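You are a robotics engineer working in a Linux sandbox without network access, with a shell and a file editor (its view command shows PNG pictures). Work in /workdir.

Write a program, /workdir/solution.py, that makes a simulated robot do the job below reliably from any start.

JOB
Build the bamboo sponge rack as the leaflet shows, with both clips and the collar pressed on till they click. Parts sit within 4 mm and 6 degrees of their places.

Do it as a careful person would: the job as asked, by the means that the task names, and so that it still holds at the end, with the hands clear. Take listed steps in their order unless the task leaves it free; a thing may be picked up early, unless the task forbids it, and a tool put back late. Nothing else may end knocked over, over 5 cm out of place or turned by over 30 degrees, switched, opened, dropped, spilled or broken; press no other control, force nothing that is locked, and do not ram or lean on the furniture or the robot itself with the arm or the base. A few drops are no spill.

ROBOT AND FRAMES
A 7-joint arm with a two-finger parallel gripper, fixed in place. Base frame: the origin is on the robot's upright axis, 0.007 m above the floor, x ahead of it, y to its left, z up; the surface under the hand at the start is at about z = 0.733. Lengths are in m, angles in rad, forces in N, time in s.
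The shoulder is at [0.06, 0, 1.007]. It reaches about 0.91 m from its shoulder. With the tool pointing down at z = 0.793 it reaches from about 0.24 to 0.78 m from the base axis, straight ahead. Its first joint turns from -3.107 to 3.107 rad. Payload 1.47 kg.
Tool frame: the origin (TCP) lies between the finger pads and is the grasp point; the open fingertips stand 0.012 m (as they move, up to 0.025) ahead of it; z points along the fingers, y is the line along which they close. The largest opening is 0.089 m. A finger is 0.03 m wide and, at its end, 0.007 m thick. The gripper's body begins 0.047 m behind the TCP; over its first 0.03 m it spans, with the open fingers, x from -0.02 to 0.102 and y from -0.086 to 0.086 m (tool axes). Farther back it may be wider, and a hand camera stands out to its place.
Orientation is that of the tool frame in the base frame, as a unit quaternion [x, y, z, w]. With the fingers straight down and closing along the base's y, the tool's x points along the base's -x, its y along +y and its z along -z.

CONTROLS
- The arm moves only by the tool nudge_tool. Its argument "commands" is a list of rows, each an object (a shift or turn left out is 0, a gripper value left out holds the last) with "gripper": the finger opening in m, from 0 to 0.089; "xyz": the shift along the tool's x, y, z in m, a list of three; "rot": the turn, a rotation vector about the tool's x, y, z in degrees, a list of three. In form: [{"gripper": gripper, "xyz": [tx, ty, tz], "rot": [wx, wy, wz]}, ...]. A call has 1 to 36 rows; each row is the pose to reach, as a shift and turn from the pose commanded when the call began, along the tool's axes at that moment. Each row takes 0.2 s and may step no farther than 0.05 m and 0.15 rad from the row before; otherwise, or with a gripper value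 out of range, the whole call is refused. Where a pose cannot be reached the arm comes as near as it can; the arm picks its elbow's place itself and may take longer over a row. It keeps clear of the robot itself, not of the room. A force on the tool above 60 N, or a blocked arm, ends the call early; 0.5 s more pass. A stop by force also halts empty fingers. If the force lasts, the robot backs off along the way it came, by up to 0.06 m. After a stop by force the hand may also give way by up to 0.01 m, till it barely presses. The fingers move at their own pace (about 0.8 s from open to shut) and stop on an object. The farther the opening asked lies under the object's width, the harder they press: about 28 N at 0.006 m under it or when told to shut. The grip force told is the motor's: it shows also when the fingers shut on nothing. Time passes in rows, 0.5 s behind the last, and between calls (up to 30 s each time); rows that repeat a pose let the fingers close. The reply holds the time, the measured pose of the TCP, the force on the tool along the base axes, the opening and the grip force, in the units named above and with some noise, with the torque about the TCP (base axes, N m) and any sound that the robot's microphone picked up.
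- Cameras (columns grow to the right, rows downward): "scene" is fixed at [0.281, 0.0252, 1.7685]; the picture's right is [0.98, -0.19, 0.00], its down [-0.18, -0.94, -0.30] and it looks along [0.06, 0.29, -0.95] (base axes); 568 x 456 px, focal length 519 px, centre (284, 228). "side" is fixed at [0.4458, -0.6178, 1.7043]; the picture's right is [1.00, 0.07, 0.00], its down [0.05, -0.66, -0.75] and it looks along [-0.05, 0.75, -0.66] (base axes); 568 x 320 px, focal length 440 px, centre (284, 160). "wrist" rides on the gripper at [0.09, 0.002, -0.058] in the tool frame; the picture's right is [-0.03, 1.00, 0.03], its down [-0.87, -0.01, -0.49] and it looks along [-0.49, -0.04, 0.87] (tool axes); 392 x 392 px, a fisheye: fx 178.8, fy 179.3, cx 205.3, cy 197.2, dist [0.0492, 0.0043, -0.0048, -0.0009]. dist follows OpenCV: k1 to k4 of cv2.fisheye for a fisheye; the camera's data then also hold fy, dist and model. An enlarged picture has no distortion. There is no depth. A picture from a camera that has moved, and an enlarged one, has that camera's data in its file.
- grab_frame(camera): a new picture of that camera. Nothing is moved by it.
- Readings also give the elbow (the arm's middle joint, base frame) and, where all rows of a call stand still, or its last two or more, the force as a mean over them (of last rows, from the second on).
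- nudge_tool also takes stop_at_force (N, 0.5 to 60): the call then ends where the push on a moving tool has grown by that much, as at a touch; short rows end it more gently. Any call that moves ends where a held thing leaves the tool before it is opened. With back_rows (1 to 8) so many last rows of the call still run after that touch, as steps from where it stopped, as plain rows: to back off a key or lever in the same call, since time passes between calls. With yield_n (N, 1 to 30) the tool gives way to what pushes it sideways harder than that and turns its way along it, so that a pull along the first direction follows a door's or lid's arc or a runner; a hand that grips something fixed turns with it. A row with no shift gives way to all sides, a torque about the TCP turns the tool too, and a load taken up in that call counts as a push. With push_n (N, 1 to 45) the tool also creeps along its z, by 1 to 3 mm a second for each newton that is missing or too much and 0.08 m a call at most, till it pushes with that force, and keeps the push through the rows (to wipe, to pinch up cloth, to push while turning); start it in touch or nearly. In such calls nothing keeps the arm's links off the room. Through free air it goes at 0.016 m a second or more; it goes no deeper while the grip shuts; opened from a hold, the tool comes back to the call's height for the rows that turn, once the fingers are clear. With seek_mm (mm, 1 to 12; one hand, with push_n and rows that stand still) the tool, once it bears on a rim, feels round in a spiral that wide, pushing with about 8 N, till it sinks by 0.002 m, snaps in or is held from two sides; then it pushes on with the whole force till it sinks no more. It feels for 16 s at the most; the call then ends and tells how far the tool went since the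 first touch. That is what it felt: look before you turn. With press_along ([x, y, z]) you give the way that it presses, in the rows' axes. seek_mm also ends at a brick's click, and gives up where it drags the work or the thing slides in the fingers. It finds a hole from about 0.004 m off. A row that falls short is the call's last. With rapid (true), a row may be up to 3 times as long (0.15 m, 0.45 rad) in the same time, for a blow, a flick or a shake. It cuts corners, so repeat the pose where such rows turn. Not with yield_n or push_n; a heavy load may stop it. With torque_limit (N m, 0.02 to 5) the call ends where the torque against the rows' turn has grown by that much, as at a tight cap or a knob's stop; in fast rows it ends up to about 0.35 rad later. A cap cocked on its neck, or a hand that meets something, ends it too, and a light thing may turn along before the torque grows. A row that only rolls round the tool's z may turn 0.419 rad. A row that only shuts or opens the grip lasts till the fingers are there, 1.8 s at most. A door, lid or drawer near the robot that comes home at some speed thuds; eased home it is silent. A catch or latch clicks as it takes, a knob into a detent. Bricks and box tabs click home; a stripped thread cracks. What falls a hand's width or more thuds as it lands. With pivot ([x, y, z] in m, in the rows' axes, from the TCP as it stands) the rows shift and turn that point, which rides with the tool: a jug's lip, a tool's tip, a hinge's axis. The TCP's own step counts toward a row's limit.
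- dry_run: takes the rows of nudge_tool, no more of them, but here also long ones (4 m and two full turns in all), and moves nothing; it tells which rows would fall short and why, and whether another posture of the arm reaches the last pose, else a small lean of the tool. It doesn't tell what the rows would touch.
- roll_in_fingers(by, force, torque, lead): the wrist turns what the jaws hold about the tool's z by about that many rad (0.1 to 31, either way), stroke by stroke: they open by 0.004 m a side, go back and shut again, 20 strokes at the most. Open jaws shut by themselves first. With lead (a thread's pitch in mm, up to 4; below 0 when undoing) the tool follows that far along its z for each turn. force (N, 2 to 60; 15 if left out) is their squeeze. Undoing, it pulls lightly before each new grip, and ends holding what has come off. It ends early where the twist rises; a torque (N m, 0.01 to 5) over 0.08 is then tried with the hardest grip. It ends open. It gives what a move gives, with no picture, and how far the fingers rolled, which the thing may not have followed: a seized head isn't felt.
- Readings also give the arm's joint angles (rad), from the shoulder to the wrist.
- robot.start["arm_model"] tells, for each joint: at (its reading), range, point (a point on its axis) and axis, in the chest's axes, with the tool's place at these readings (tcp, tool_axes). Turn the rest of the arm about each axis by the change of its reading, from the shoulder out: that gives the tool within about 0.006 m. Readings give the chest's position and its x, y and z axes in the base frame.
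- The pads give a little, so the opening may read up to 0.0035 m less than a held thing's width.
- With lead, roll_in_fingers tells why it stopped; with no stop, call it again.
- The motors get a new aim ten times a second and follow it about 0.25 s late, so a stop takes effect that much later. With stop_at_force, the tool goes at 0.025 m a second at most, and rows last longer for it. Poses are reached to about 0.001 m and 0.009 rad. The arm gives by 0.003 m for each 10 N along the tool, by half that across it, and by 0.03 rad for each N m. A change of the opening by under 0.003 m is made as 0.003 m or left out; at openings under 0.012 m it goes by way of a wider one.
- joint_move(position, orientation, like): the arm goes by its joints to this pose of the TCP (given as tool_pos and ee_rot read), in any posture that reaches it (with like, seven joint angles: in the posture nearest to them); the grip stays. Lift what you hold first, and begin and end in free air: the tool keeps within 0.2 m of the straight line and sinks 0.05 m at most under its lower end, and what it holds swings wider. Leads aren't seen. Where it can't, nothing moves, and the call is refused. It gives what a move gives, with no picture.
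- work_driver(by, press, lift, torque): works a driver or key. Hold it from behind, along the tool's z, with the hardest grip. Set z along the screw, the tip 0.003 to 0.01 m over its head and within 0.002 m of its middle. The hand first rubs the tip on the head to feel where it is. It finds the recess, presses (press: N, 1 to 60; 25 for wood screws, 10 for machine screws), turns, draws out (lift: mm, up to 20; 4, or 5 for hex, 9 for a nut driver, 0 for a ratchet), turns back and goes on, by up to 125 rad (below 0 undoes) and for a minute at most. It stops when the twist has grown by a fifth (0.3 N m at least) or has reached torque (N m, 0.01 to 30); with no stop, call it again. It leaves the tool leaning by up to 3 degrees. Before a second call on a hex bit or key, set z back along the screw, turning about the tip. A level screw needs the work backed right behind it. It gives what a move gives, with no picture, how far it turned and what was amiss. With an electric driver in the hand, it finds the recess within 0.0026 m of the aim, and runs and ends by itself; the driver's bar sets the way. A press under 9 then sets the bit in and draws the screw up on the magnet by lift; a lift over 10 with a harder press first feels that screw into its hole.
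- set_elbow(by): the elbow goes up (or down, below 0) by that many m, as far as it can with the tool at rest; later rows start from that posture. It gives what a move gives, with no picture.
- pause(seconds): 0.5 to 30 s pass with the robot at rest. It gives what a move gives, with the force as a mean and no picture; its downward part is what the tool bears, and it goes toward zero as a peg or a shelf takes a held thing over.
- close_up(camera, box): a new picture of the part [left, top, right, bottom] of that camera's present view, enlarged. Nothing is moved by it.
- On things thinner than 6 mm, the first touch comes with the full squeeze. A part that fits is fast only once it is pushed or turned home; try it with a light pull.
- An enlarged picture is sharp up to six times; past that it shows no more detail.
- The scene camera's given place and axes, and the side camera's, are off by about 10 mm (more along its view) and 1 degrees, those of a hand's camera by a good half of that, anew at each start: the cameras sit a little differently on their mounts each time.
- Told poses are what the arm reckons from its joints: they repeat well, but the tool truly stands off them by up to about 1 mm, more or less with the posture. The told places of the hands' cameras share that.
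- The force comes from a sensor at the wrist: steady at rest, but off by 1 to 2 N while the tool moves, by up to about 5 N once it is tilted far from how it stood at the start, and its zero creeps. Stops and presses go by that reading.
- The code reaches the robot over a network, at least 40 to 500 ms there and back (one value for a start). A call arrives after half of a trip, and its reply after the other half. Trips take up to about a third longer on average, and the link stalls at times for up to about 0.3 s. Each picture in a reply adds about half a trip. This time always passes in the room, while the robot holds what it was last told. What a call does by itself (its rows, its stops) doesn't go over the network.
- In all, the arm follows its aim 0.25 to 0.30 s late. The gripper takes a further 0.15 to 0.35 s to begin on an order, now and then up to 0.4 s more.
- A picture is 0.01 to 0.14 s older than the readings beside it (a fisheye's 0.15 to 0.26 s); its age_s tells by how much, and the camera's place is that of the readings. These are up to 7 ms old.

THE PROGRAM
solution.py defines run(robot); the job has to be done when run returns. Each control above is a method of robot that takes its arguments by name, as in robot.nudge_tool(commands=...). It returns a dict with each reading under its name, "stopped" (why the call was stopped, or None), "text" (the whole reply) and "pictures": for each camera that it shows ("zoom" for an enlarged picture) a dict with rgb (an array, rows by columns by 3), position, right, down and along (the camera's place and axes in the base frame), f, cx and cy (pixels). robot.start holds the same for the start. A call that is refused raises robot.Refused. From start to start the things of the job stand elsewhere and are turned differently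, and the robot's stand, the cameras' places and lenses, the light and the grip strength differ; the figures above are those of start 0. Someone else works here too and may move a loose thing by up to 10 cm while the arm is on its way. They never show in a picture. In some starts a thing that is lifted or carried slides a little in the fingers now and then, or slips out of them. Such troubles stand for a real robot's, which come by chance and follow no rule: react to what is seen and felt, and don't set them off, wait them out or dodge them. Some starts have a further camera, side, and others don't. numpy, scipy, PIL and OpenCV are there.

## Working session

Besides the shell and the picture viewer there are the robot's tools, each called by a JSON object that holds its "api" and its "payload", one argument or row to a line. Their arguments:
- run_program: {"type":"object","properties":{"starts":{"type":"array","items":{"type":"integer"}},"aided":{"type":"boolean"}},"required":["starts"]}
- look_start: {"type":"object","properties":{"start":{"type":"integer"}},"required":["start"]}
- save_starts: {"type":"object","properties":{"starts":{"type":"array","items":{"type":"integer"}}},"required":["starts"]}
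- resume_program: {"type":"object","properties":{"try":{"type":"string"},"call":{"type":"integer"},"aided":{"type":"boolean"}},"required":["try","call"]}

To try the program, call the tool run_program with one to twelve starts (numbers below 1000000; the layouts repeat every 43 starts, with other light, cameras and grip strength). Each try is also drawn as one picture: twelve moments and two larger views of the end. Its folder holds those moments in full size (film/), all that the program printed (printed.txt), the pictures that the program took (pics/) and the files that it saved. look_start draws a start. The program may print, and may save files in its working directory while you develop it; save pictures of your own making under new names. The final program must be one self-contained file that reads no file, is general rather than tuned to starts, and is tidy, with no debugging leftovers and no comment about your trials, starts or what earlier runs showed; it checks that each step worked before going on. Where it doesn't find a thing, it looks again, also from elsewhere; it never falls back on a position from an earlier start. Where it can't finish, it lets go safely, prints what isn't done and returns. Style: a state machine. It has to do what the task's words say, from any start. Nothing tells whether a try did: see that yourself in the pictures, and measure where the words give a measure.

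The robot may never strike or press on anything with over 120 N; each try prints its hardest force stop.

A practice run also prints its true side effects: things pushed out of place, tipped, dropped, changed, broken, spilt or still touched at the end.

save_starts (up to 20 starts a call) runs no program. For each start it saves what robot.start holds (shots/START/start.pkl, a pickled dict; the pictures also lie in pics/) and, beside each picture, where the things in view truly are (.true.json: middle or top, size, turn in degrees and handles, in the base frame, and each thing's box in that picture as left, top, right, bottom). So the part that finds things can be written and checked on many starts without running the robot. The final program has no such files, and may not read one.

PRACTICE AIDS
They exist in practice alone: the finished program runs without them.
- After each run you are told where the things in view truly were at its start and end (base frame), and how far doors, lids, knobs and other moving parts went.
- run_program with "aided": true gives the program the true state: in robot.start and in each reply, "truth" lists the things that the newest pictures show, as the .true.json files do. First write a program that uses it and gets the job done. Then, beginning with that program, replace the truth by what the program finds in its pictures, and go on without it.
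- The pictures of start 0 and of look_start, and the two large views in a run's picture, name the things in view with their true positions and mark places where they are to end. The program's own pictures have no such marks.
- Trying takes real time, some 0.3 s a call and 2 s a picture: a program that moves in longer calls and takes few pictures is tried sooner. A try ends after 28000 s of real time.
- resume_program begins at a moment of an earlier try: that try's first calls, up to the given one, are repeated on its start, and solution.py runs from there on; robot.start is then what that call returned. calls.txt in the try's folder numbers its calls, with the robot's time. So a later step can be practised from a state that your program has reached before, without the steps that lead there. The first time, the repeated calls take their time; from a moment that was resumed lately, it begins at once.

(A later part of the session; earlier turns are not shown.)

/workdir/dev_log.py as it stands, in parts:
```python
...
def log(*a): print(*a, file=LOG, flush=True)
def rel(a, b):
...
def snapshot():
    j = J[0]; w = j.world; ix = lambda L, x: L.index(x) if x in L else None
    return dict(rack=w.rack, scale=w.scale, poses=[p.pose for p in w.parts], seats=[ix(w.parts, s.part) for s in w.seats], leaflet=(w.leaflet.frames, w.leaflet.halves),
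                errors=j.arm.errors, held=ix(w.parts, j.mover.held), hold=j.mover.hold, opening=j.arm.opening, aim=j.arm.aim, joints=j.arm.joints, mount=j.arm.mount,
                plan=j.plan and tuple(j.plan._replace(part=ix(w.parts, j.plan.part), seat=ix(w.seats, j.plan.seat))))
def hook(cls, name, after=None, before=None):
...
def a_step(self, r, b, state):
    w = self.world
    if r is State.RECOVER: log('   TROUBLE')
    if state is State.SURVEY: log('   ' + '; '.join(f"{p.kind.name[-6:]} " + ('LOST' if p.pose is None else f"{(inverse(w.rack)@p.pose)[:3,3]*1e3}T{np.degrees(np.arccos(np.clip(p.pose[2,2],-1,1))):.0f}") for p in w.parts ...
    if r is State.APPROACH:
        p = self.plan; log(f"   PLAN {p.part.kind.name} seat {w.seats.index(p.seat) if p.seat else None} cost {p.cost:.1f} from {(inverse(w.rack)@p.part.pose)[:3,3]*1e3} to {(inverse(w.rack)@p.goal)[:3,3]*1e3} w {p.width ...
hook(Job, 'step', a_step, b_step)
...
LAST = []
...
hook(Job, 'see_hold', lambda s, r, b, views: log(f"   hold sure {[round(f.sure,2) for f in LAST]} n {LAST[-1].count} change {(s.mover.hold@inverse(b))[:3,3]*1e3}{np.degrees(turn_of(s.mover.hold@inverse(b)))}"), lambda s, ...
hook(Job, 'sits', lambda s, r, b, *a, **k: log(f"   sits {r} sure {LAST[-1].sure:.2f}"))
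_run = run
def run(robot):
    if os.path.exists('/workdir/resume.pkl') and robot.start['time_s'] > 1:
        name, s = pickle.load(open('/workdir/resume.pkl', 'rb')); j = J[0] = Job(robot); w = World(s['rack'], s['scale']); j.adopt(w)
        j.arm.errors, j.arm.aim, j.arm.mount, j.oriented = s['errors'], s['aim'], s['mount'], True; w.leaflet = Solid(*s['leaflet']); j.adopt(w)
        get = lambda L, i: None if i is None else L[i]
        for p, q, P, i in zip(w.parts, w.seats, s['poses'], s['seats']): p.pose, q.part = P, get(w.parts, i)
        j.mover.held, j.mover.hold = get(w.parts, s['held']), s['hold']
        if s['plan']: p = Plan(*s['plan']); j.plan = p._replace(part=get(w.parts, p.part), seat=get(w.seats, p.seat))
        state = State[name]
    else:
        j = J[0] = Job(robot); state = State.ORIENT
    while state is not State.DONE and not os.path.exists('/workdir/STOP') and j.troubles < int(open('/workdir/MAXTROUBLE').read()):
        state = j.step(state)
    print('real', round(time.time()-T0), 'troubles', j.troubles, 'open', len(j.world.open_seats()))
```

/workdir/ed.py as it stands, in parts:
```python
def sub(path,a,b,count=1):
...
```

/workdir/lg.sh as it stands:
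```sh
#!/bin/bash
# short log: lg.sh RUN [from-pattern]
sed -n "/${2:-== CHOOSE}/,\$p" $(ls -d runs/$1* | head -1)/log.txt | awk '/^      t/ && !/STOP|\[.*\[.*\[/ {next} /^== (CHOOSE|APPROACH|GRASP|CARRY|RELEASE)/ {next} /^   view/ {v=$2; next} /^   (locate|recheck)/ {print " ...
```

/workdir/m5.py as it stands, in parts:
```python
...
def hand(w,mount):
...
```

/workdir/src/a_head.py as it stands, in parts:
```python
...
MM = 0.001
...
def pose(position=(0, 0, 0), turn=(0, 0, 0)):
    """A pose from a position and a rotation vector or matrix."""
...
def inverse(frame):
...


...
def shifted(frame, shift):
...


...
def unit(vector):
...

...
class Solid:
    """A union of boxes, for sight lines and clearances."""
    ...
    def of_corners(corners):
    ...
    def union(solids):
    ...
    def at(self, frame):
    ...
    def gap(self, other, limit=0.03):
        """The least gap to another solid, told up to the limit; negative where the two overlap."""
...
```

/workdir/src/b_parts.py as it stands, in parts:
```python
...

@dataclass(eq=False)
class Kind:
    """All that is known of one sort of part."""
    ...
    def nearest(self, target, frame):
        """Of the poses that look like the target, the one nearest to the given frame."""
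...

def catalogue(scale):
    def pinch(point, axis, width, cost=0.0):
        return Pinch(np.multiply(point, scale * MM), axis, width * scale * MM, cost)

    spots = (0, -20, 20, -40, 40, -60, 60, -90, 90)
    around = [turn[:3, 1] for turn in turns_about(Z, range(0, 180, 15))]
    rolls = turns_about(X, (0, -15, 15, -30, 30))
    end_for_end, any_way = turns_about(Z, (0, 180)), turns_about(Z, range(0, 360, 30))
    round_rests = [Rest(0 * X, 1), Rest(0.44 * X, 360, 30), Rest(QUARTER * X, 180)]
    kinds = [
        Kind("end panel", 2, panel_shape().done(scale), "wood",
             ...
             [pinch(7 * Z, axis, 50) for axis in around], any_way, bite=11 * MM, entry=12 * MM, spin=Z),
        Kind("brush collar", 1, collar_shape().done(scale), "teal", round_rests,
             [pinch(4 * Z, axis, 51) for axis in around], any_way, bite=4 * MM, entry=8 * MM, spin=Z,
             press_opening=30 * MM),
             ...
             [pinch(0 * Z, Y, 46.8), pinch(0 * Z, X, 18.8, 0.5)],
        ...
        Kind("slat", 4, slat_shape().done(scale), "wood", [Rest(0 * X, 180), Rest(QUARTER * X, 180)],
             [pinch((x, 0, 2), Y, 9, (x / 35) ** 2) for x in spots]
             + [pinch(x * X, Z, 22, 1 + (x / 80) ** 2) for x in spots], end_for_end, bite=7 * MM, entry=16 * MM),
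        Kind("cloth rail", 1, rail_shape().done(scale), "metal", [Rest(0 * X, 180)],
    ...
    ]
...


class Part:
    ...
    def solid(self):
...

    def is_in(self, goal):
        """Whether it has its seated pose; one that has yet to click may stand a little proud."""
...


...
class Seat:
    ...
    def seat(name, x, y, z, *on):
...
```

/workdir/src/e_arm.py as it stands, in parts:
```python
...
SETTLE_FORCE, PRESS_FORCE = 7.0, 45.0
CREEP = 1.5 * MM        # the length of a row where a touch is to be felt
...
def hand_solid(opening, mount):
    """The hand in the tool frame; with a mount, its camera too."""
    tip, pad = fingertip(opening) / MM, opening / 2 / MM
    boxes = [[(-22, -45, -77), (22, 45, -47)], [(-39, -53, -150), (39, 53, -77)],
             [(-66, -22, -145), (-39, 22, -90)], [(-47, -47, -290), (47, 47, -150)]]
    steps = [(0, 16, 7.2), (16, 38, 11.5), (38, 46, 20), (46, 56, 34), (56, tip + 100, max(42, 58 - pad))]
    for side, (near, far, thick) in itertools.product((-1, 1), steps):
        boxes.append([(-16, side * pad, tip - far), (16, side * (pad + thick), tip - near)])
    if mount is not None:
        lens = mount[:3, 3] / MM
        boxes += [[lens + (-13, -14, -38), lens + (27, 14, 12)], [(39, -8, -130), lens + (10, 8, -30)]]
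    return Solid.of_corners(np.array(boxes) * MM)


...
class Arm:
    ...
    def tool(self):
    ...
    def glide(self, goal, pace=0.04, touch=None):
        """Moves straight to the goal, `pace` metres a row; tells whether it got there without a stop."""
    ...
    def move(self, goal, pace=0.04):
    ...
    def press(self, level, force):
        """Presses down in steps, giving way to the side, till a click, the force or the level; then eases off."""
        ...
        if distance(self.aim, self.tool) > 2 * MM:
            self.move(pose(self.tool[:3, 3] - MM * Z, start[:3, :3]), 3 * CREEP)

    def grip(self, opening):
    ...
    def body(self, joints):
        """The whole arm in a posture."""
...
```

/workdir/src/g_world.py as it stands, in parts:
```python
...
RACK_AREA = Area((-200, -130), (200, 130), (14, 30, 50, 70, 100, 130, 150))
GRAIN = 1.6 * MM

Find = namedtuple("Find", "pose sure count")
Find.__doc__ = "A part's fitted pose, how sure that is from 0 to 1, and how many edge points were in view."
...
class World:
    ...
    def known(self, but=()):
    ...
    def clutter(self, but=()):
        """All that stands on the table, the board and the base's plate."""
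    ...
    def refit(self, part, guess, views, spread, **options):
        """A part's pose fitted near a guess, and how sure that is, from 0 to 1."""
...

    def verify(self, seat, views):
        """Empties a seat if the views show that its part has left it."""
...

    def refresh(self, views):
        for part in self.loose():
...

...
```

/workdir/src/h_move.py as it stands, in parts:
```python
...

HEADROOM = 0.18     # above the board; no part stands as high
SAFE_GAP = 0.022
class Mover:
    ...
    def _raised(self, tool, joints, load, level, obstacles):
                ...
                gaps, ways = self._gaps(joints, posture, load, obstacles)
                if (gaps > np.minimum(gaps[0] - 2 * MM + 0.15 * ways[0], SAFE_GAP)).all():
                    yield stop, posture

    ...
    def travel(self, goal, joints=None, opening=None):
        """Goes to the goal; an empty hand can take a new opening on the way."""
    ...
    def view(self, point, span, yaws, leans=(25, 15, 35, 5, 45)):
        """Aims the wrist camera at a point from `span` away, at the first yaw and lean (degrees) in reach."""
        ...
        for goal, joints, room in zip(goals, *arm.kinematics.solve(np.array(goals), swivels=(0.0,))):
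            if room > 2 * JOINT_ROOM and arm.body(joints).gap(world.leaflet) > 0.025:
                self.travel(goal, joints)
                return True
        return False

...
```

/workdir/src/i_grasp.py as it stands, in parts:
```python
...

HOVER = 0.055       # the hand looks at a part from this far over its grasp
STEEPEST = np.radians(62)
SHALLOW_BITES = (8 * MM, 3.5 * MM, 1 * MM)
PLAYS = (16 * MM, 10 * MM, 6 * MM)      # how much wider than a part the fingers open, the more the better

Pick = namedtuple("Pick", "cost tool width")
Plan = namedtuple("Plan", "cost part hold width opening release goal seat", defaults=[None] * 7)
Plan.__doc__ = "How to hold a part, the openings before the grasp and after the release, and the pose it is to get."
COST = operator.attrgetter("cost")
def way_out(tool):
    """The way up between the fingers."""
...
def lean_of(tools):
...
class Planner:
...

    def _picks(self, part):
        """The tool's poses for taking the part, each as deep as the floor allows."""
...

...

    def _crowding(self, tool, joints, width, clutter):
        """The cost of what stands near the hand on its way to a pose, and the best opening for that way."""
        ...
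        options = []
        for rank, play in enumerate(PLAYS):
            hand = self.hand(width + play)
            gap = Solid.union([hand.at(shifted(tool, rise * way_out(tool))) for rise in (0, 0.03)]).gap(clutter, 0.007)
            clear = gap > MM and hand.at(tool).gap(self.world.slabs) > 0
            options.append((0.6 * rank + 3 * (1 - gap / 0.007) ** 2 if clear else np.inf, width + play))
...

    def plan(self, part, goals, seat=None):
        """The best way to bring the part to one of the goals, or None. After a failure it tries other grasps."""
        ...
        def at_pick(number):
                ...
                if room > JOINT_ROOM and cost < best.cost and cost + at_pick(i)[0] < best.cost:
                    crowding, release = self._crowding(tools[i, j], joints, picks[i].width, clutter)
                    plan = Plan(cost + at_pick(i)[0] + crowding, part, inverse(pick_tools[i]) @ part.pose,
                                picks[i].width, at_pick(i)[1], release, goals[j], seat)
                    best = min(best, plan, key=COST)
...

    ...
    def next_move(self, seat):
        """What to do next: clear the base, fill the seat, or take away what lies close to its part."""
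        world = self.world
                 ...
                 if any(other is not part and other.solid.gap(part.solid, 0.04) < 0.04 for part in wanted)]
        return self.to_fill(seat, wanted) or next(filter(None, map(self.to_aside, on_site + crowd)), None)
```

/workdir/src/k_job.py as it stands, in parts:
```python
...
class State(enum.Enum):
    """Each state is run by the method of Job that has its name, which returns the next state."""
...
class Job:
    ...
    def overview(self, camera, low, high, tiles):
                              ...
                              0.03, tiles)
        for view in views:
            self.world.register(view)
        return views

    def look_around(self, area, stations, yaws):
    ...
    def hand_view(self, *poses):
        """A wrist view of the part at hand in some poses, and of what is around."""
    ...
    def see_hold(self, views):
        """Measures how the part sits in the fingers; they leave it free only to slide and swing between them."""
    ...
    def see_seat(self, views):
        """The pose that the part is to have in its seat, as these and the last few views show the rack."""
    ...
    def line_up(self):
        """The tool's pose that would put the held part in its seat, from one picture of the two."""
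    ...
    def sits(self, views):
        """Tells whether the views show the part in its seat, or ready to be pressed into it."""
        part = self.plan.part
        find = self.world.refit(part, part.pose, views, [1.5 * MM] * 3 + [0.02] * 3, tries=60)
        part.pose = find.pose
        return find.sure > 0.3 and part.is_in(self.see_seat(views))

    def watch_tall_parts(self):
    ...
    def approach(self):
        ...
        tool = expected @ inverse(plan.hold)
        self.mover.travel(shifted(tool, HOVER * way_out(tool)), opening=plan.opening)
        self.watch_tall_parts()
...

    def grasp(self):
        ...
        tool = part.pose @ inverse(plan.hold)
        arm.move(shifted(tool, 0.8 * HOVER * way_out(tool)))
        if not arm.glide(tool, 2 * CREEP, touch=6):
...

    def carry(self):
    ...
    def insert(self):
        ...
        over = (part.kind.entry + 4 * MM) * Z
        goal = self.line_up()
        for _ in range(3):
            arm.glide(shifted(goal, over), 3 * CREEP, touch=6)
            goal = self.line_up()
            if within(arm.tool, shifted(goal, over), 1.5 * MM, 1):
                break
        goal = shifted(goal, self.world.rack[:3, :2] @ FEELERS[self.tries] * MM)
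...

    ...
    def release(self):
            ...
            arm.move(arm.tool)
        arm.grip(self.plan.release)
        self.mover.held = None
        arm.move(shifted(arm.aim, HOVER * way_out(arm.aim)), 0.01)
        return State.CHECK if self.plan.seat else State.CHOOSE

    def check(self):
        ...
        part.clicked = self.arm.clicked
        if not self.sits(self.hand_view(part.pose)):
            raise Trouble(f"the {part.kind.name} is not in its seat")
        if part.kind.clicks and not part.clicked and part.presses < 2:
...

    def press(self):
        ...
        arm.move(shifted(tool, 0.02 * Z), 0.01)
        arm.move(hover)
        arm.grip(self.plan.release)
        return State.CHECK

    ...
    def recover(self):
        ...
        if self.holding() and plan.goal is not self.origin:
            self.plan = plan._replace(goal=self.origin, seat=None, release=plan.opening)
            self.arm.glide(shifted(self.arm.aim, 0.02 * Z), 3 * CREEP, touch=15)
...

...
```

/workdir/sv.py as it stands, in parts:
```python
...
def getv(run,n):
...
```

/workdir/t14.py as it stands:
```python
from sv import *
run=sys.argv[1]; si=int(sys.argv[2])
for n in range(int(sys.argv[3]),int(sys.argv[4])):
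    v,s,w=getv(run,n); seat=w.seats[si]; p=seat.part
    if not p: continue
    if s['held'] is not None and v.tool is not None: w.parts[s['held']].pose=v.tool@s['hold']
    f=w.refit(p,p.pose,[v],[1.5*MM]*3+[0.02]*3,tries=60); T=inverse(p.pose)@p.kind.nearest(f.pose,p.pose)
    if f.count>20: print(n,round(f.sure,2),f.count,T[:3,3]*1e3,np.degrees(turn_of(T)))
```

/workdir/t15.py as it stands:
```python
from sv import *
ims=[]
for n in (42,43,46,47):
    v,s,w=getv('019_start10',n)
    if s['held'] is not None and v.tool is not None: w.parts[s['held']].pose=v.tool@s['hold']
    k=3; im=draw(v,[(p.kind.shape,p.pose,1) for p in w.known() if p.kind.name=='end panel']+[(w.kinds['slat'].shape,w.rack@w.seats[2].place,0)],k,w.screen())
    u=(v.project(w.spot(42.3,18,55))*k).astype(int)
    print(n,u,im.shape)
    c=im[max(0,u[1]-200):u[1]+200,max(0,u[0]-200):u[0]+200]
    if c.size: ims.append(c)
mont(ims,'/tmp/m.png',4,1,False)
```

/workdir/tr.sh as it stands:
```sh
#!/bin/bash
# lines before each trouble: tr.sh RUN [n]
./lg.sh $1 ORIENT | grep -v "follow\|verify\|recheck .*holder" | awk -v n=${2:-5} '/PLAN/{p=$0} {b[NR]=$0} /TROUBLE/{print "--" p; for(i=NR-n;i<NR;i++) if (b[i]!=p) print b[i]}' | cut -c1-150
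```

```bash
cd /workdir && sed -i 's/(42,43,46,47)/(42,43,46)/' t15.py && python3 t15.py >/dev/null; sed 's/  */ /g' runs/019_start10/log.txt | awk '/PLAN slat seat 3/{f=1} /view 66 /{exit} f' | grep -A3 "RELEASE\|PLAN\|sits" | grep "^ t\|PLAN\|sits" | cut -c1-140; python3 t14.py 019_start10 2 48 64;  python3 t14.py 019_start10 3 48 64
```

```text
 PLAN slat seat 3 cost 1.9 from [-310.2 9.3 10.7] to [-41.3 -9.7 57. ] w 9 open 25/25 lean [0.3 0.1] tcp [ 0. 0. 23.2]
 t 285.4 at [-26.6 17.5 207.6] F [-0.1 -0.4 0.2] w 24.8 
 t 286.8 at [-26.6 17.5 207.7] F [-0.1 -0.4 0.2] w 24.8 
 t 319.8 at [-39.7 -10.3 79. ] F [-1.6 -2.1 -0.4] w 24.3 
 t 322.0 at [-39.6 -9.4 134.1] F [ 0.1 -0.2 0. ] w 24.8 
 sits True sure 0.79
 PLAN slat seat 4 cost 1.9 from [-269.1 9. 11.7] to [-41.3 -36.7 57. ] w 9 open 25/25 lean [0.3 0.1] tcp [ 0. 0. 23.2]
 t 324.2 at [-39.8 -9.2 205.1] F [-0.2 -0.2 0. ] w 24.8 
 t 325.6 at [-39.7 -9.3 204.7] F [ 0. -0.1 -0.1] w 24.8 
 t 358.0 at [-41.2 -37.6 78.4] F [-1.5 -2. 1.1] w 24.3 
 t 360.2 at [-41.2 -36.3 133.9] F [-0.1 -0.2 0.2] w 24.8 
 sits True sure 0.77
 PLAN slat seat 5 cost 5.8 from [-188.2 9.1 11.4] to [-41.3 -63.8 57. ] w 9 open 25/15 lean [15. 15.1] tcp [24. -0. 19.1]
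 t 362.1 at [-41.1 -36.5 205. ] F [ 0. -0.1 0.4] w 24.8 
 t 363.5 at [-41.2 -36.3 205.2] F [ 0. -0.3 0. ] w 24.8 
54 0.86 160 [ 0.71 -0.32 -0.38] [-0.13 -0.08 -0.09]
55 0.89 147 [ 0.66 -0.38 -0.38] [-0.08  0.21 -0.05]
56 0.59 128 [ 0.67 -0.16 -0.34] [ 0.07  0.15 -0.1 ]
57 0.4 133 [-0.11  3.08  5.6 ] [-0.47  0.43 -3.65]
60 0.23 212 [ 0.45  0.04 -0.34] [ 0.45  2.94 -0.83]
61 0.28 163 [ 0.12 -0.7  -3.04] [-0.32  2.63 -3.29]
62 0.19 89 [ 0.53 -2.55 -0.76] [-0.36  1.58 -3.63]
60 0.88 161 [ 1.29 -0.28 -0.28] [-0.09 -0.08 -0.08]
61 0.9 151 [ 1.06 -0.19 -0.12] [ 0.1   0.04 -0.04]
62 0.73 130 [ 1.18 -0.36 -0.03] [ 0.18  0.06 -0.03]
63 0.9 122 [0.86 2.31 1.01] [-0.03 -1.06  1.74]
```

View /tmp/m.png

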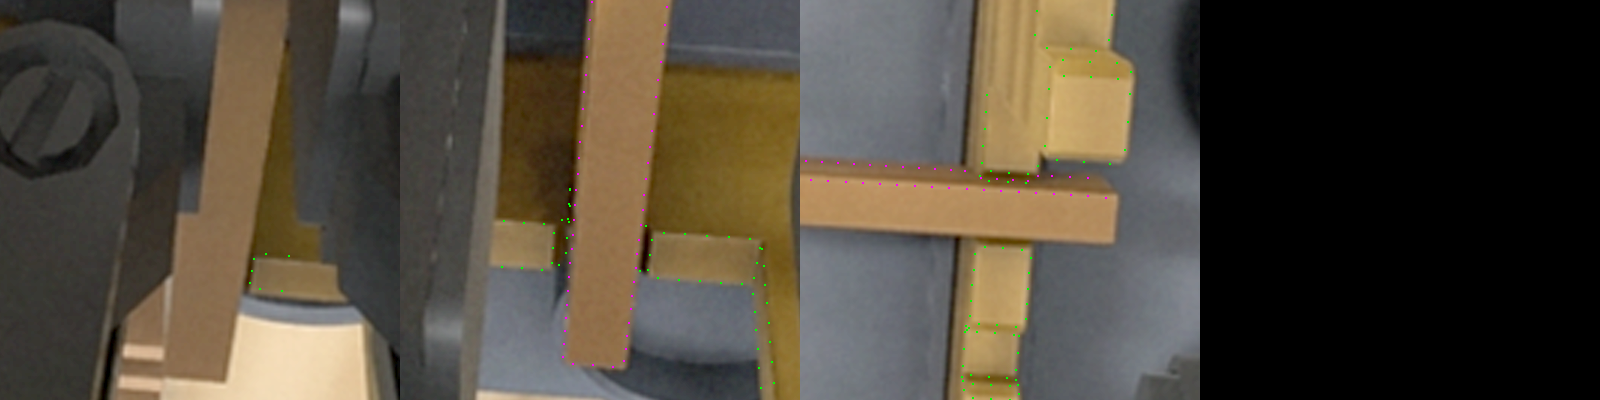

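```bash
cd /workdir; cat > t13.py <<'E'
from sv import *
v,s,w=getv('019_start10',156)
print((inverse(w.rack)@s['aim'])[:3].T, s['mount'][:3,3])
for rise in (0,0.015,0.03,0.045,0.055):
    T=shifted(s['aim'],rise*Z); H=hand_solid(0.025,s['mount']).at(T)
    g=sorted((round(H[i].gap(p.solid,0.06)*1e3,1),i,p.kind.name) for p in w.known() for i in range(len(H.frames)) if p.kind.name!='slat')
    print(rise,g[:5])
E
python3 t13.py; ./lg.sh 019_start16 | grep -E "PLAN|TROUBLE|SET_DOWN|touch" | cut -c1-150 | tail -18; ./lg.sh 019_start10 | awk '/pop, thud/{f=1} f' | grep -E "verify|; " | head -12 | cut -c1-150; ls runs/019_start10/film
```

```text
[[-1.   -0.    0.06]
 [ 0.    1.    0.01]
 [-0.06  0.01 -1.  ]
 [-0.04 -0.01  0.08]] [ 0.09 -0.   -0.06]
0 [(3.3, 13, 'cloth rail'), (16.3, 0, 'cloth rail'), (16.6, 1, 'cloth rail'), (17.9, 12, 'cloth rail'), (22.6, 2, 'rail clip')]
0.015 [(3.2, 13, 'cloth rail'), (14.7, 12, 'cloth rail'), (16.2, 0, 'cloth rail'), (25.3, 2, 'rail clip'), (27.3, 1, 'rail clip')]
0.03 [(5.2, 13, 'cloth rail'), (14.6, 12, 'cloth rail'), (19.4, 0, 'cloth rail'), (28.6, 11, 'cloth rail'), (28.9, 1, 'rail clip')]
0.045 [(14.6, 12, 'cloth rail'), (17.1, 13, 'cloth rail'), (28.5, 11, 'cloth rail'), (32.6, 0, 'cloth rail'), (34.4, 14, 'rail clip')]
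0.055 [(17.8, 12, 'cloth rail'), (27.1, 13, 'cloth rail'), (28.6, 11, 'cloth rail'), (34.4, 14, 'rail clip'), (37.0, 10, 'cloth rail')]
 PLAN slat seat None cost 6.9 from [-408. 47.8 -6.8] to [-227.9 -109.2 97.7] w 21 open 37/37 lean [45. 45.2] tcp [-12.6 -25.4 0.]
== SET_DOWN real 434 sim 420.7
 t 428.7 at [-222.1 -83.6 112.7] F [-0.1 0.3 0.6] w 20.9 STOP stopped in row 10: touch 
 PLAN slat seat 4 cost 6.3 from [-228.1 -109. 98.5] to [-40.6 -36.1 56.] w 9 open 25/19 lean [45. 44.9] tcp [-12.6 0. 14.5]
 TROUBLE
 TROUBLE
 PLAN slat seat 4 cost 7.7 from [-228.9 -110. 97.9] to [-40.6 -36.1 56.] w 9 open 25/19 lean [45. 45.] tcp [-39.1 -0. 14.5]
 TROUBLE
 PLAN slat seat 4 cost 7.3 from [-228.9 -110. 98.] to [-40.6 -36.1 56.] w 9 open 25/19 lean [45. 45.] tcp [-12.6 -0. 14.5]
 TROUBLE
 PLAN slat seat 4 cost 11.3 from [-228.9 -110. 97.9] to [-40.6 -36.1 56.] w 9 open 25/19 lean [45. 45.] tcp [-43.6 -0. 14.5]
 TROUBLE
 PLAN slat seat 4 cost 7.2 from [-228.9 -110. 97.9] to [-40.6 -36.1 56.] w 9 open 25/19 lean [45. 45.] tcp [-12.6 -0. 14.5]
 TROUBLE
 PLAN slat seat 4 cost 9.9 from [-228.9 -110. 98.] to [-40.6 -36.1 56.] w 9 open 25/19 lean [45. 45.] tcp [-50.6 0. 14.5]
 TROUBLE
 PLAN slat seat 4 cost 8.1 from [-228.9 -110. 98.] to [-40.6 -36.1 56.] w 9 open 25/19 lean [45. 45.] tcp [-24.6 0. 14.5]
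 TROUBLE
 verify end panel sure 0.57 n 517 off [0.4 0.1 0.6][0.1 0.6 0.]
 verify end panel sure 0.61 n 257 off [0. 0.1 -0.4][-0.1 0.4 0.1]
 verify slat sure 0.80 n 517 off [0.1 0.1 0.9][0.1 -0.1 -0.1]
 verify slat sure 0.40 n 514 off [-0.1 -1.7 1.4][-0.2 0. 1.5]
 verify slat sure 0.70 n 505 off [0.2 0.7 0.6][-0.2 -0. 0.1]
 verify cloth rail sure 0.60 n 282 off [-4.6 -0.1 1.9][-0. 0.7 0.1]
 verify rail clip sure 0.00 n 196 off [1.7 -2.1 -2.2][-0.3 0.1 0.1]
 verify rail clip sure 0.72 n 207 off [-0.4 0.2 2.5][-0. 0.8 0.5]
 verify scourer holder sure 0.77 n 343 off [-0.1 -0.5 0.6][0.1 0.4 -0.]
 verify brush holder sure 0.72 n 260 off [0.3 0.8 0.4][0. -0.1 -0.]
 verify brush collar sure 0.74 n 408 off [0.2 0.4 0.6][-0.2 0.2 0.]
 l clip [-75.1 204.4 -3.3]T0; slat [-41. -9.1 57.8]T0
00_0s.png
01_34s.png
02_87s.png
03_145s.png
04_204s.png
05_287s.png
06_397s.png
07_576s.png
08_755s.png
09_931s.png
10_1090s.png
11_1268s.png
```

```bash
cd /workdir && python3 - <<'E'
from ed import sub
# hand
sub('e_arm.py','''    """The hand in the tool frame; with a mount, its camera too."""
''','''    """The hand in the tool frame, as it hides things; with a mount, as it needs room: with camera and hull."""
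''')
sub('e_arm.py','''    steps = [(0, 16, 7.2), (16, 38, 11.5), (38, 46, 20), (46, 56, 34), (56, tip + 100, max(42, 58 - pad))]
    for side, (near, far, thick) in itertools.product((-1, 1), steps):
        boxes.append([(-16, side * pad, tip - far), (16, side * (pad + thick), tip - near)])
    if mount is not None:
        lens = mount[:3, 3] / MM
        boxes += [[lens + (-13, -14, -38), lens + (27, 14, 12)], [(39, -8, -130), lens + (10, 8, -30)]]
    return Solid.of_corners(np.array(boxes) * MM)
''','''    knuckle = np.interp(pad, (0, 12, 22, 44), (58, 55, 53, 42))
    steps = [(0, 16, 7.2), (16, 38, 11.5), (38, 46, 20), (46, 56, 34), (56, 64, 44), (64, tip + 100, knuckle)]
    for side, (near, far, thick) in itertools.product((-1, 1), steps):
        boxes.append([(-16, side * pad, tip - far), (16, side * (pad + thick), tip - near)])
    if mount is None:
        return Solid.of_corners(np.array(boxes) * MM)
    lens = mount[:3, 3] / MM
    boxes += [[lens + (-13, -14, -38), lens + (27, 14, 12)], [(39, -8, -130), lens + (10, 8, -30)]]
    backs = [pose(np.multiply((0, side * (pad + 7.2), tip), MM), side * 0.42 * X) @ pose((0, -side * 3 * MM, -0.03))
             for side in (-1, 1)]
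    return Solid.union([Solid.of_corners(np.array(boxes) * MM), Solid(backs, [(0.016, 3 * MM, 0.03)] * 2)])
''')
sub('e_arm.py','''            self.move(pose(self.tool[:3, 3] - MM * Z, start[:3, :3]), 3 * CREEP)''','''            self.glide(pose(self.tool[:3, 3] - MM * Z, start[:3, :3]), 3 * CREEP)''')
# slat bite
sub('b_parts.py','[pinch((x, 0, 2), Y, 9, (x / 35) ** 2) for x in spots]','[pinch((x, 0, 6), Y, 9, (x / 35) ** 2) for x in spots]')
sub('b_parts.py','end_for_end, bite=7 * MM, entry=16 * MM)','end_for_end, bite=6 * MM, entry=16 * MM)')
s=open('src/b_parts.py').read()
a=s.index('    def is_in(self, goal):'); b=s.index('@dataclass(eq=False)\nclass Seat')
s=s[:a].rstrip()+'\n\n\n'+s[b:]
open('src/b_parts.py','w').write(s)
sub('b_parts.py','''

def catalogue(scale):''','''
    def offset(self, frame, goal, eye):
        """How far the part's corners are from a goal, as seen from an eye; depth is vague and counts less."""
        corners = carry(frame, self.shape.corners)
        shifts, sights = carry(self.nearest(goal, frame), self.shape.corners) - corners, unit(corners - eye)
        return np.linalg.norm(shifts - 0.6 * (shifts * sights).sum(1, keepdims=True) * sights, axis=1).max()


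def catalogue(scale):''')
# world
s=open('src/g_world.py').read()
a=s.index('    def verify(self'); b=s.index('    def refresh(')
s=s[:a]+'''    def compare(self, part, goal, views):
        """The part fitted at a goal, or where it is taken to be if that is clearly better, and its offset."""
        there = self.refit(part, goal, views, [0.8 * MM] * 3 + [0.01] * 3)
        near = self.refit(part, part.pose, views, [2 * MM] * 3 + [0.025] * 3, tries=80)
        find = there if there.sure > 0.9 * near.sure else near
        return find, min(part.kind.offset(find.pose, goal, view.eye) for view in views)

    def verify(self, seat, views):
        """Empties a seat if the views show that its part has left it. A part that others hold down stays."""
        part = seat.part
        others = Solid.union([other.part.solid for other in self.seats if other.part and other is not seat])
        if part.solid.at(pose(0.012 * Z)).gap(others) > -2 * MM:
            find, offset = self.compare(part, part.pose, views)
            if find.count > 0.2 * len(part.kind.shape.points) and (find.sure < 0.25 or offset > SEAT_PLAY + MM):
                seat.part, part.pose = None, find.pose if find.sure > 0.4 else None

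'''+s[b:]
open('src/g_world.py','w').write(s)
sub('g_world.py','GRAIN = 1.6 * MM\n','GRAIN = 1.6 * MM\nSEAT_PLAY = 3 * MM\n')
# routes
sub('h_move.py','np.minimum(gaps[0] - 2 * MM + 0.15 * ways[0], SAFE_GAP)','np.minimum(min(gaps[0] - 2 * MM, 5 * MM) + 0.15 * ways[0], SAFE_GAP)')
sub('h_move.py','''arm.body(joints).gap(world.leaflet) > 0.025:
                self.travel(goal, joints)
                return True
''','''arm.body(joints).gap(world.clutter()) > SAFE_GAP:
                with contextlib.suppress(Trouble):
                    self.travel(goal, joints)
                    return True
''')
sub('h_move.py','# above the board; no part stands as high','# above the board; the rack does not stand as high')
# planner
sub('i_grasp.py','''PLAYS = (16 * MM, 10 * MM, 6 * MM)      # how much wider than a part the fingers open, the more the better
''','''PLAYS = (16 * MM, 10 * MM, 6 * MM)      # how much wider than a part the fingers open; they let go by the least
''')
sub('i_grasp.py','"cost part hold width opening release goal seat", defaults=[None] * 7','"cost part hold width opening goal seat", defaults=[None] * 6')
sub('i_grasp.py','the openings before the grasp and after the release,','the opening before the grasp,')
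sub('i_grasp.py','def _crowding(self, tool, joints, width, clutter):','def _crowding(self, tool, joints, width, clutter, plays=PLAYS):')
sub('i_grasp.py','enumerate(PLAYS):','enumerate(plays):')
sub('i_grasp.py','''            gap = Solid.union([hand.at(shifted(tool, rise * way_out(tool))) for rise in (0, 0.03)]).gap(clutter, 0.007)
''','''            way = Solid.union([hand.at(shifted(tool, rise * way_out(tool))) for rise in (0, 0.03, 0.065)])
            gap = way.gap(clutter, 0.007)
''')
sub('i_grasp.py','''crowding, release = self._crowding(tools[i, j], joints, picks[i].width, clutter)''','''crowding, _ = self._crowding(tools[i, j], joints, picks[i].width, clutter, PLAYS[-1:])''')
sub('i_grasp.py','at_pick(i)[1], release, goals[j], seat)','at_pick(i)[1], goals[j], seat)')
sub('i_grasp.py','''    def _picks(self, part):''','''    def hover(self, tool, part):
        """The pose over a grasp in which the fingers are clear of the part."""
        for rise in np.arange(HOVER, 0.26, 0.02):
            if self.hand(0.0).at(shifted(tool, rise * way_out(tool))).gap(part.solid) > 0.015:
                break
        return shifted(tool, rise * way_out(tool))

    def _picks(self, part):''')
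sub('i_grasp.py','# the hand looks at a part from this far over its grasp','# the hand looks at a part from at least this far over its grasp')
sub('i_grasp.py','''or take away what lies close to its part."""''','''or make room about its part."""''')
sub('i_grasp.py','map(self.to_aside, on_site + crowd))','map(self.to_aside, on_site + crowd + wanted))')
# job
sub('k_job.py','''        find = self.world.refit(part, part.pose, views, [1.5 * MM] * 3 + [0.02] * 3, tries=60)
        part.pose = find.pose
        return find.sure > 0.3 and part.is_in(self.see_seat(views))
''','''        find, offset = self.world.compare(part, self.see_seat(views), views)
        part.pose = part.kind.nearest(find.pose, part.pose)
        return find.sure > 0.3 and offset < SEAT_PLAY
''')
sub('k_job.py','''        for view in views:
            view.blind = Solid.union([view.blind, part.solid])
        self.seat_views = self.seat_views[:1] + self.seat_views[1:][-1:] + views
''','''        self.seat_views = self.seat_views[:1] + self.seat_views[1:][-1:] + [view.behind(part.solid) for view in views]
''')
sub('k_job.py','self.mover.travel(shifted(tool, HOVER * way_out(tool)), opening=plan.opening)','self.mover.travel(self.planner.hover(tool, part), opening=plan.opening)')
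sub('k_job.py','arm.move(shifted(tool, 0.8 * HOVER * way_out(tool)))','arm.move(shifted(self.planner.hover(tool, part), -0.01 * way_out(tool)))')
sub('k_job.py','''        goal = self.line_up()
        if part.is_in(goal @ self.mover.hold):
            if part.kind.clicks and lean_of(goal) < np.radians(8):
                arm.press(goal[2, 3] - 2.5 * MM, PRESS_FORCE)
            return State.RELEASE
''','''        views = self.hand_view(arm.aim @ self.mover.hold)
        self.see_hold(views)
        if arm.clicked or self.sits(views):
            return State.RELEASE
''')
sub('k_job.py','''        arm.grip(self.plan.release)
        self.mover.held = None
        arm.move(shifted(arm.aim, HOVER * way_out(arm.aim)), 0.01)
''','''        arm.grip(self.plan.width + PLAYS[-1])
        self.mover.held = None
        arm.move(self.planner.hover(arm.aim, part), 0.006)
''')
sub('k_job.py','''        if not self.sits(self.hand_view(part.pose)):
            raise''','''        self.arm.grip(self.plan.width + PLAYS[0])
        if not part.clicked and not self.sits(self.hand_view(part.pose)):
            raise''')
sub('k_job.py','''        arm.move(hover)
        arm.grip(self.plan.release)
''','''        arm.move(hover)
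''')
sub('k_job.py','seat=None, release=plan.opening)','seat=None)')
sub('/workdir/dev_log.py',"open {p.opening*1e3:.0f}/{p.release*1e3:.0f}","open {p.opening*1e3:.0f}")
s=open('dev_log.py').read()
import re
s=re.sub(r"hook\(World, 'verify'.*\n","""hook(World, 'compare', lambda s, r, b, part, goal, views: log(f"   verify {part.kind.name} sure {LAST[-2].sure:.2f}/{LAST[-1].sure:.2f} n {r[0].count} offset {r[1]*1e3:.1f} off {rel(goal, part.kind.nearest(r[0].pose,goal))}"))\n""",s)
s=s.replace("""log(f"   sits {r} sure {LAST[-1].sure:.2f}")""","""log(f"   sits {r}")""")
s=s.replace("errors=j.arm.errors,","errors=j.arm.errors, clicked=[p.clicked for p in w.parts], origin=j.origin,").replace("        j.mover.held, j.mover.hold = get","        for p, c in zip(w.parts, s.get('clicked', [])): p.clicked = c\n        j.origin = s.get('origin')\n        j.mover.held, j.mover.hold = get").replace("if s['plan']: p = Plan(*s['plan'])","if s['plan']: p = Plan(*s['plan'][:5], *s['plan'][-2:])")
open('dev_log.py','w').write(s)
E
cat src/c_fit.py; cat tp.py; ./lg.sh 019_start0 | sed -n 252,288p | grep -v hold | cut -c1-130
```

```text
# ----------------------------------------------------------------------------------- edge fitting

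def camera_pose(picture):
    axes = np.array([picture["right"], picture["down"], picture["along"]]).T
    return pose(picture["position"], Rotation.from_matrix(axes).as_matrix())


class View:
    """An undistorted picture, its camera and its colour gradients."""

    def __init__(self, picture, camera, blind=NOTHING, tool=None):
        self.camera, self.blind, self.tool = camera, blind, tool
        self.rgb = np.ascontiguousarray(picture["rgb"])
        self.focal = float(picture["f"])
        self.centre = np.array([picture["cx"], picture["cy"]]) - 0.5
        tones = np.log(self.rgb + np.float32(0.25 * self.rgb.mean() + 1), dtype=np.float32)
        tones = cv2.GaussianBlur(tones, (0, 0), 0.8)
        self.slopes = [cv2.Sobel(tones, -1, 1 - k, k, scale=1 / 8) for k in (0, 1)]
        self.faint = 0.003 + 1.5 * float(np.median(np.linalg.norm(self.slopes[0][::3, ::3], axis=2)))
        self._tints = {}

    @property
    def eye(self):
        return self.camera[:3, 3]

    def pixels(self, in_camera):
        return in_camera[..., :2] / np.maximum(in_camera[..., 2:], 1e-4) * self.focal + self.centre

    def project(self, points):
        return self.pixels(carry(inverse(self.camera), points))

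    def holds(self, pixels, margin=3):
        return ((pixels > margin) & (pixels < np.array(self.rgb.shape[1::-1]) - 1 - margin)).all(-1)

    def tinted(self, tint):
        """How well each pixel's colour suits the tint, from 0 to 1."""
        if tint not in self._tints:
            red, green, blue = cv2.split(np.log(cv2.blur(self.rgb, (3, 3)).astype(np.float32) + 4))
            warmth, tealness = red - blue, np.minimum(green, blue + 0.1) - red
            plain = 0.45 - np.maximum(warmth, 2 * tealness)
            margin = {"teal": tealness - 0.2, "wood": warmth - 0.3, "white": plain, "metal": plain + 0.1,
                      "dark": np.minimum(plain, np.percentile(green, 85) - green - 0.15)}[tint]
            self._tints[tint] = np.clip(0.5 + margin / 0.2, 0, 1).astype(np.float32)
        return self._tints[tint]

    def edges_near(self, pixels, normals, reach, count):
        """Offsets along the normals, and strengths from 0 to 1, of the clearest edges about each pixel."""
        steps = np.arange(-reach - 1, reach + 2)
        normals = normals.astype(np.float32)[:, None]
        along = normals[..., ::-1] * np.float32([-1, 1])
        line = (pixels[:, None] + steps[:, None] * normals).astype(np.float32)
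        du, dv = [sum(cv2.remap(slope, line + k * along, None, cv2.INTER_LINEAR) for k in (-1.5, 0, 1.5)) / 3
                  for slope in self.slopes]
        rise = np.linalg.norm(du * normals[..., :1] + dv * normals[..., 1:], axis=2)
        skew = np.linalg.norm(du * along[..., :1] + dv * along[..., 1:], axis=2)[:, 1:-1]
        before, here, after = rise[:, :-2], rise[:, 1:-1], rise[:, 2:]
        clear = np.where((here > before) & (here >= after), np.maximum(here - 1.5 * skew - 0.5 * self.faint, 0), 0)
        offsets = steps[1:-1] + 0.5 * (after - before) / np.maximum(2 * here - before - after, 1e-6)
        best = np.argsort(-clear, axis=1)[:, :count]
        clear = np.take_along_axis(clear, best, 1)
        offsets = np.where(clear > 0, np.take_along_axis(offsets, best, 1), 0)
        return offsets.astype(np.float32), (clear / (clear + self.faint)).astype(np.float32)


Sight = namedtuple("Sight", "view shape in_camera screen")
Sight.__doc__ = "A shape in a view: in_camera(values) gives its pose there, and screen is what may hide it."
Fit = namedtuple("Fit", "values support count spread")


def rarity(directions):
    """Weights, averaging one, that let the few edges across a long thing count beside the many along it."""
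    double = np.exp(2j * np.arctan2(directions[:, 1], directions[:, 0]))
    weights = np.exp(8 * (double[:, None] * double.conj()).real).sum(1) ** -0.6
    return weights / weights.mean()


def edge_samples(sight, values, spread):
    """The visible edge points' pixels, normals, pixels per metre and normal shifts per spread of each value.

    The last value swells the shape: rounded edges and blur make things look a little thicker or thinner.
    """
    view, frame = sight.view, sight.in_camera(values[:-1])
    points, tangents, outwards = sight.shape.edges_from(inverse(frame)[:3, 3])
    points = points + values[-1] * outwards
    local = carry(frame, points)
    shown = view.holds(view.pixels(local)) & (local[:, 2] > 0.015)
    shown[shown] = ~Solid.union([sight.screen, view.blind]).hides(carry(view.camera, local[shown]), view.eye)
    points, local = points[shown], local[shown]
    pixels = view.pixels(local)
    normals = unit(view.pixels(carry(frame, points + 1e-4 * tangents[shown])) - pixels)[:, ::-1] * [1, -1]
    moved = [view.pixels(carry(sight.in_camera((values + step)[:-1]), points + step[-1] * outwards[shown]))
             for step in 0.001 * np.diag(spread)]
    return pixels, normals, view.focal / local[:, 2], 1000 * ((np.array(moved) - pixels) * normals).sum(2).T


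def settle(starts, prior, shifts, offsets, strengths, widths, weight):
    """Lets each start slide onto the nearest edges while their pull narrows; gives the ends and their hits."""
    shifts = shifts.astype(np.float32)
    for width in widths:
        width = width.astype(np.float32)
        misses = offsets - (starts.astype(np.float32) @ shifts.T)[..., None]
        pulls = strengths * np.exp(-0.5 * np.minimum((misses / width[:, None]) ** 2, 50))
        shares = pulls / (pulls.sum(2, keepdims=True) + 0.15) * (weight / width ** 2)[:, None]
        firmness = (shifts.T * shares.sum(2)[:, None]).astype(float) @ shifts + np.eye(len(prior))
        drive = (shares * misses).sum(2) @ shifts + prior - starts
        starts = starts + np.linalg.solve(firmness, drive[..., None])[..., 0]
    return starts, pulls.max(2), firmness


def fit_edges(sights, spread, tries=24):
    """The values, about zero within their spread, at which the shapes' edges lie on those of the pictures."""
    spread = np.append(spread, 0.1 * MM)
    values = np.zeros(len(spread))
    for share in ((1.0, 0.2, 0.0) if tries else (0.0, 0.0)):
        found = []
        for sight in sights:
            pixels, normals, zoom, shifts = edge_samples(sight, values, spread)
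            if len(pixels) < 4:
                continue
            some = slice(None, None, 1 + len(pixels) // 200 if share else 1)
            doubt = share * np.linalg.norm(shifts[some], axis=1)
            reach = int(np.clip(2.2 * np.percentile(doubt, 90) + 1.2 * MM * np.median(zoom), 4, 70))
            edges = sight.view.edges_near(pixels[some], normals[some], reach, 6 if share else 3)
            found.append((shifts[some], *edges, zoom[some], doubt, rarity(normals[some])))
        if sum(len(rows[0]) for rows in found) < 12:
            return Fit(values[:-1], 0.0, 0, 0)
        shifts, offsets, strengths, zoom, doubt, weights = map(np.concatenate, zip(*found))
        narrow = np.maximum(0.7, 0.25 * MM * zoom) * sights[0].shape.softness
        wide = np.maximum(2 * narrow, 0.4 * doubt)
        widths = [wide * (narrow / wide) ** min(1, k / 7) for k in range(10)]
        starts = share * np.random.default_rng(0).normal(size=(max(1, int(tries * share ** 0.5)), len(spread)))
        starts[0] = 0
        prior = -values / spread
        ends, hits, firmness = settle(starts, prior, shifts, offsets, strengths, widths, 0.5 * weights)
        hits = hits * weights
        best = np.argmax(hits.mean(1) - 0.002 * ((ends - prior) ** 2).sum(1))
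        values = values + ends[best] * spread
    return Fit(values[:-1], float(hits[best].mean()), len(weights), values[-1])


def fit_pose(shape, guess, views, spread, screen=NOTHING, shifts=np.eye(3), turns=None, pivot=None, tries=24):
    """Fits a pose. The spread is that of three shifts and three turns, by default about the shape's own axes."""
    turns = guess[:3, :3] if turns is None else turns

    def moved(values):
        return shifted(turned(guess, turns @ values[3:], pivot), shifts @ values[:3])

    def seen_from(view):
        front = inverse(view.camera)
        return lambda values: front @ moved(values)

    fit = fit_edges([Sight(view, shape, seen_from(view), screen) for view in views], spread, tries)
    return moved(fit.values), fit


"""offline planner test on true layouts"""
import os; os.environ['OMP_NUM_THREADS']=os.environ['OPENBLAS_NUM_THREADS']='1'
from off import *
class FakeRobot:
    def __init__(s,st): s.start=st
    def grab_frame(s,camera): return s.start
def true_world(n):
    for m in (n,n+43):
        s,T=tab.truth(m)
        if len(T)>=14: break
    b=tab.base_of(T); p=[t for t in T if t['name']=='end panel'][0]; sc=p['size'][2]/.140
    W=World(pose([*b['centre'][:2],b['foot_top_z'][0]],np.radians(b['yaw'])*Z),sc)
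    W.leaflet=leaflet_shape().done(1).solid.at(W.rack@pose((0,.215,-.003)))
    for t in T:
        if t['name'] in W.kinds:
            k=W.kinds[t['name']]; P=pose(t['centre'],np.radians(t['yaw'])*Z)
            if t['tilt'] and t['tilt']>60 and k.name!='cloth rail': P=P@pose(turn=QUARTER*X)
            if W.lost(k): W.lost(k)[0].pose=W.laid(k,P)
    return s,W
def one(n):
    s,W=true_world(n); arm=Arm(FakeRobot(s)); P=Planner(arm,W); o=f'{n}:'; t=time.time()
    for seat in W.seats:
        parts=[p for p in W.loose() if p.kind is seat.kind]
        if not parts: o+=f' [{seat.kind.name} unseen]'; continue
        for _ in range(3):
            plans=[x for p in parts if (x:=P.to_seat(p,seat))]
            if plans: break
            x=next((x for p in parts if (x:=P.to_regrasp(p,seat))),None); w='REGRASP'
            if not x: x=P.to_clear(parts[0]); w='CLEAR'
            if not x: break
            o+=f" {w}({x.part.kind.name[-4:]} {x.cost:.1f} L{np.degrees(lean_of(x.part.pose@inverse(x.hold))):.0f}/{np.degrees(lean_of(x.goal@inverse(x.hold))):.0f})"; x.part.pose=x.goal
        if not plans: o+=f' FAIL({seat.kind.name})'; continue
        x=min(plans,key=COST); a,b=[np.degrees(lean_of(T@inverse(x.hold))) for T in (x.part.pose,x.goal)]
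        o+=f" {seat.kind.name[-4:]} {x.cost:.1f}"+(f" L{a:.0f}/{b:.0f}" if max(a,b)>3 else '')+(f" p{(x.opening-x.width)*1e3:.0f}/{(x.release-x.width)*1e3:.0f}" if min(x.opening,x.release)-x.width<.015 else '')+(f" w{x.width*1e3:.0f}" if seat.kind.name in('rail clip',) or abs(x.width-seat.kind.pinches[0].width)>.002 else '')+','
        x.part.pose=x.goal; seat.part=x.part
    return o+f' {time.time()-t:.0f}s'
if __name__=='__main__':
    from multiprocessing import Pool
    with Pool(2) as p:
        for o in p.imap(one,list(map(int,sys.argv[1:])) or range(20)): print(o,flush=True)
v108 recheck rail clip sure 0.77 n 103 moved [-0.5 1.1 -0.1][-0.1 -0. -0.4]
== INSERT real 993 sim 820.0
v109 locate sure 0.47 n 299 off [-0.5 1.5 0.5][-0.2 -0.3 0.1] part-seat [-0.1 -1.6 30.7][0.4 0.8 -0.2]
v110 locate sure 0.46 n 538 off [-0.7 1.4 0.3][-0.2 -0.2 0.3] part-seat [0.3 -0.3 12.5][0.3 -0. -0.2]
 t 828.2 at [-123.9 58.6 176.3] F [-0.7 0. 0.1] w 45.6 STOP stopped in row 7: touch 
v111 locate sure 0.45 n 759 off [-0.7 1.5 0.3][-0.2 -0.1 0.3] part-seat [0.3 0.5 6.2][0.1 -0.5 -0.1]
== INSERT real 1022 sim 836.6
v112 locate sure 0.43 n 770 off [-0.6 1.5 0.5][-0.2 -0.1 0.3] part-seat [-0.2 0.4 17.1][0. -0.7 0.]
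v113 locate sure 0.43 n 806 off [-1. 1.4 0.3][-0.2 -0.4 0.3] part-seat [-0.2 -0.1 12.3][-0.3 0. 0.1]
v114 locate sure 0.41 n 753 off [-0.7 1.4 0.5][-0.3 -0.2 0.3] part-seat [-2.5 -0.3 0.9][-0.1 -0.2 0.1]
== INSERT real 1039 sim 846.9
v115 locate sure 0.38 n 762 off [-0.8 1.2 0.1][-0.4 -0. 0.3] part-seat [-2.7 0.7 12.3][-0.2 -0.2 0.1]
v116 locate sure 0.38 n 799 off [-0.6 1.1 0.6][-0.3 -0.1 0.2] part-seat [-1.1 0.3 11.6][-0.6 0.1 0.3]
 t 852.8 at [-123.5 59.9 176.7] F [-0.2 0.4 0.3] w 45.6 STOP stopped in row 7: touch 
v117 locate sure 0.38 n 773 off [-0.3 1.4 1.][-0.2 0.1 0.3] part-seat [-0.7 1.8 6.1][-0.4 -0.4 0.3]
== INSERT real 1062 sim 861.2
v118 locate sure 0.40 n 789 off [-0.5 1.5 0.7][-0.3 0.1 0.3] part-seat [-0.2 0.9 16.4][-0.5 -0.3 0.3]
v119 locate sure 0.40 n 793 off [-0.7 1.3 0.4][-0.3 0.1 0.3] part-seat [-0. -0.7 12.1][-0.1 -0.1 -0.1]
 t 867.9 at [-125.3 57.4 170.9] F [-0.1 0.6 0.4] w 45.6 STOP stopped in row 9: touch 
v120 locate sure 0.35 n 699 off [-1. 1.3 -0.1][-0.4 -0.1 0.3] part-seat [-1.3 -0.6 1.7][0.4 0.4 -0.2]
 t 881.7 at [-126.2 58.6 168.3] F [-1. -0.3 20.7] w 45.6 ['heard: snap']
== CHECK real 1111 sim 888.1
v121 locate sure 0.35 n 733 off [-1.2 1.1 -0.6][-0.6 -0.3 0.3] part-seat [0.1 -0.6 1.4][0.9 -0.1 -0.7]
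 sits True sure 0.81
 PLAN rail clip seat 8 cost 1.3 from [120.3 -130.4 8.] to [41.2 57.4 150.1] w 46 open 56/62 lean [0.1 0.] tcp [-0. 0. 18.2]
```

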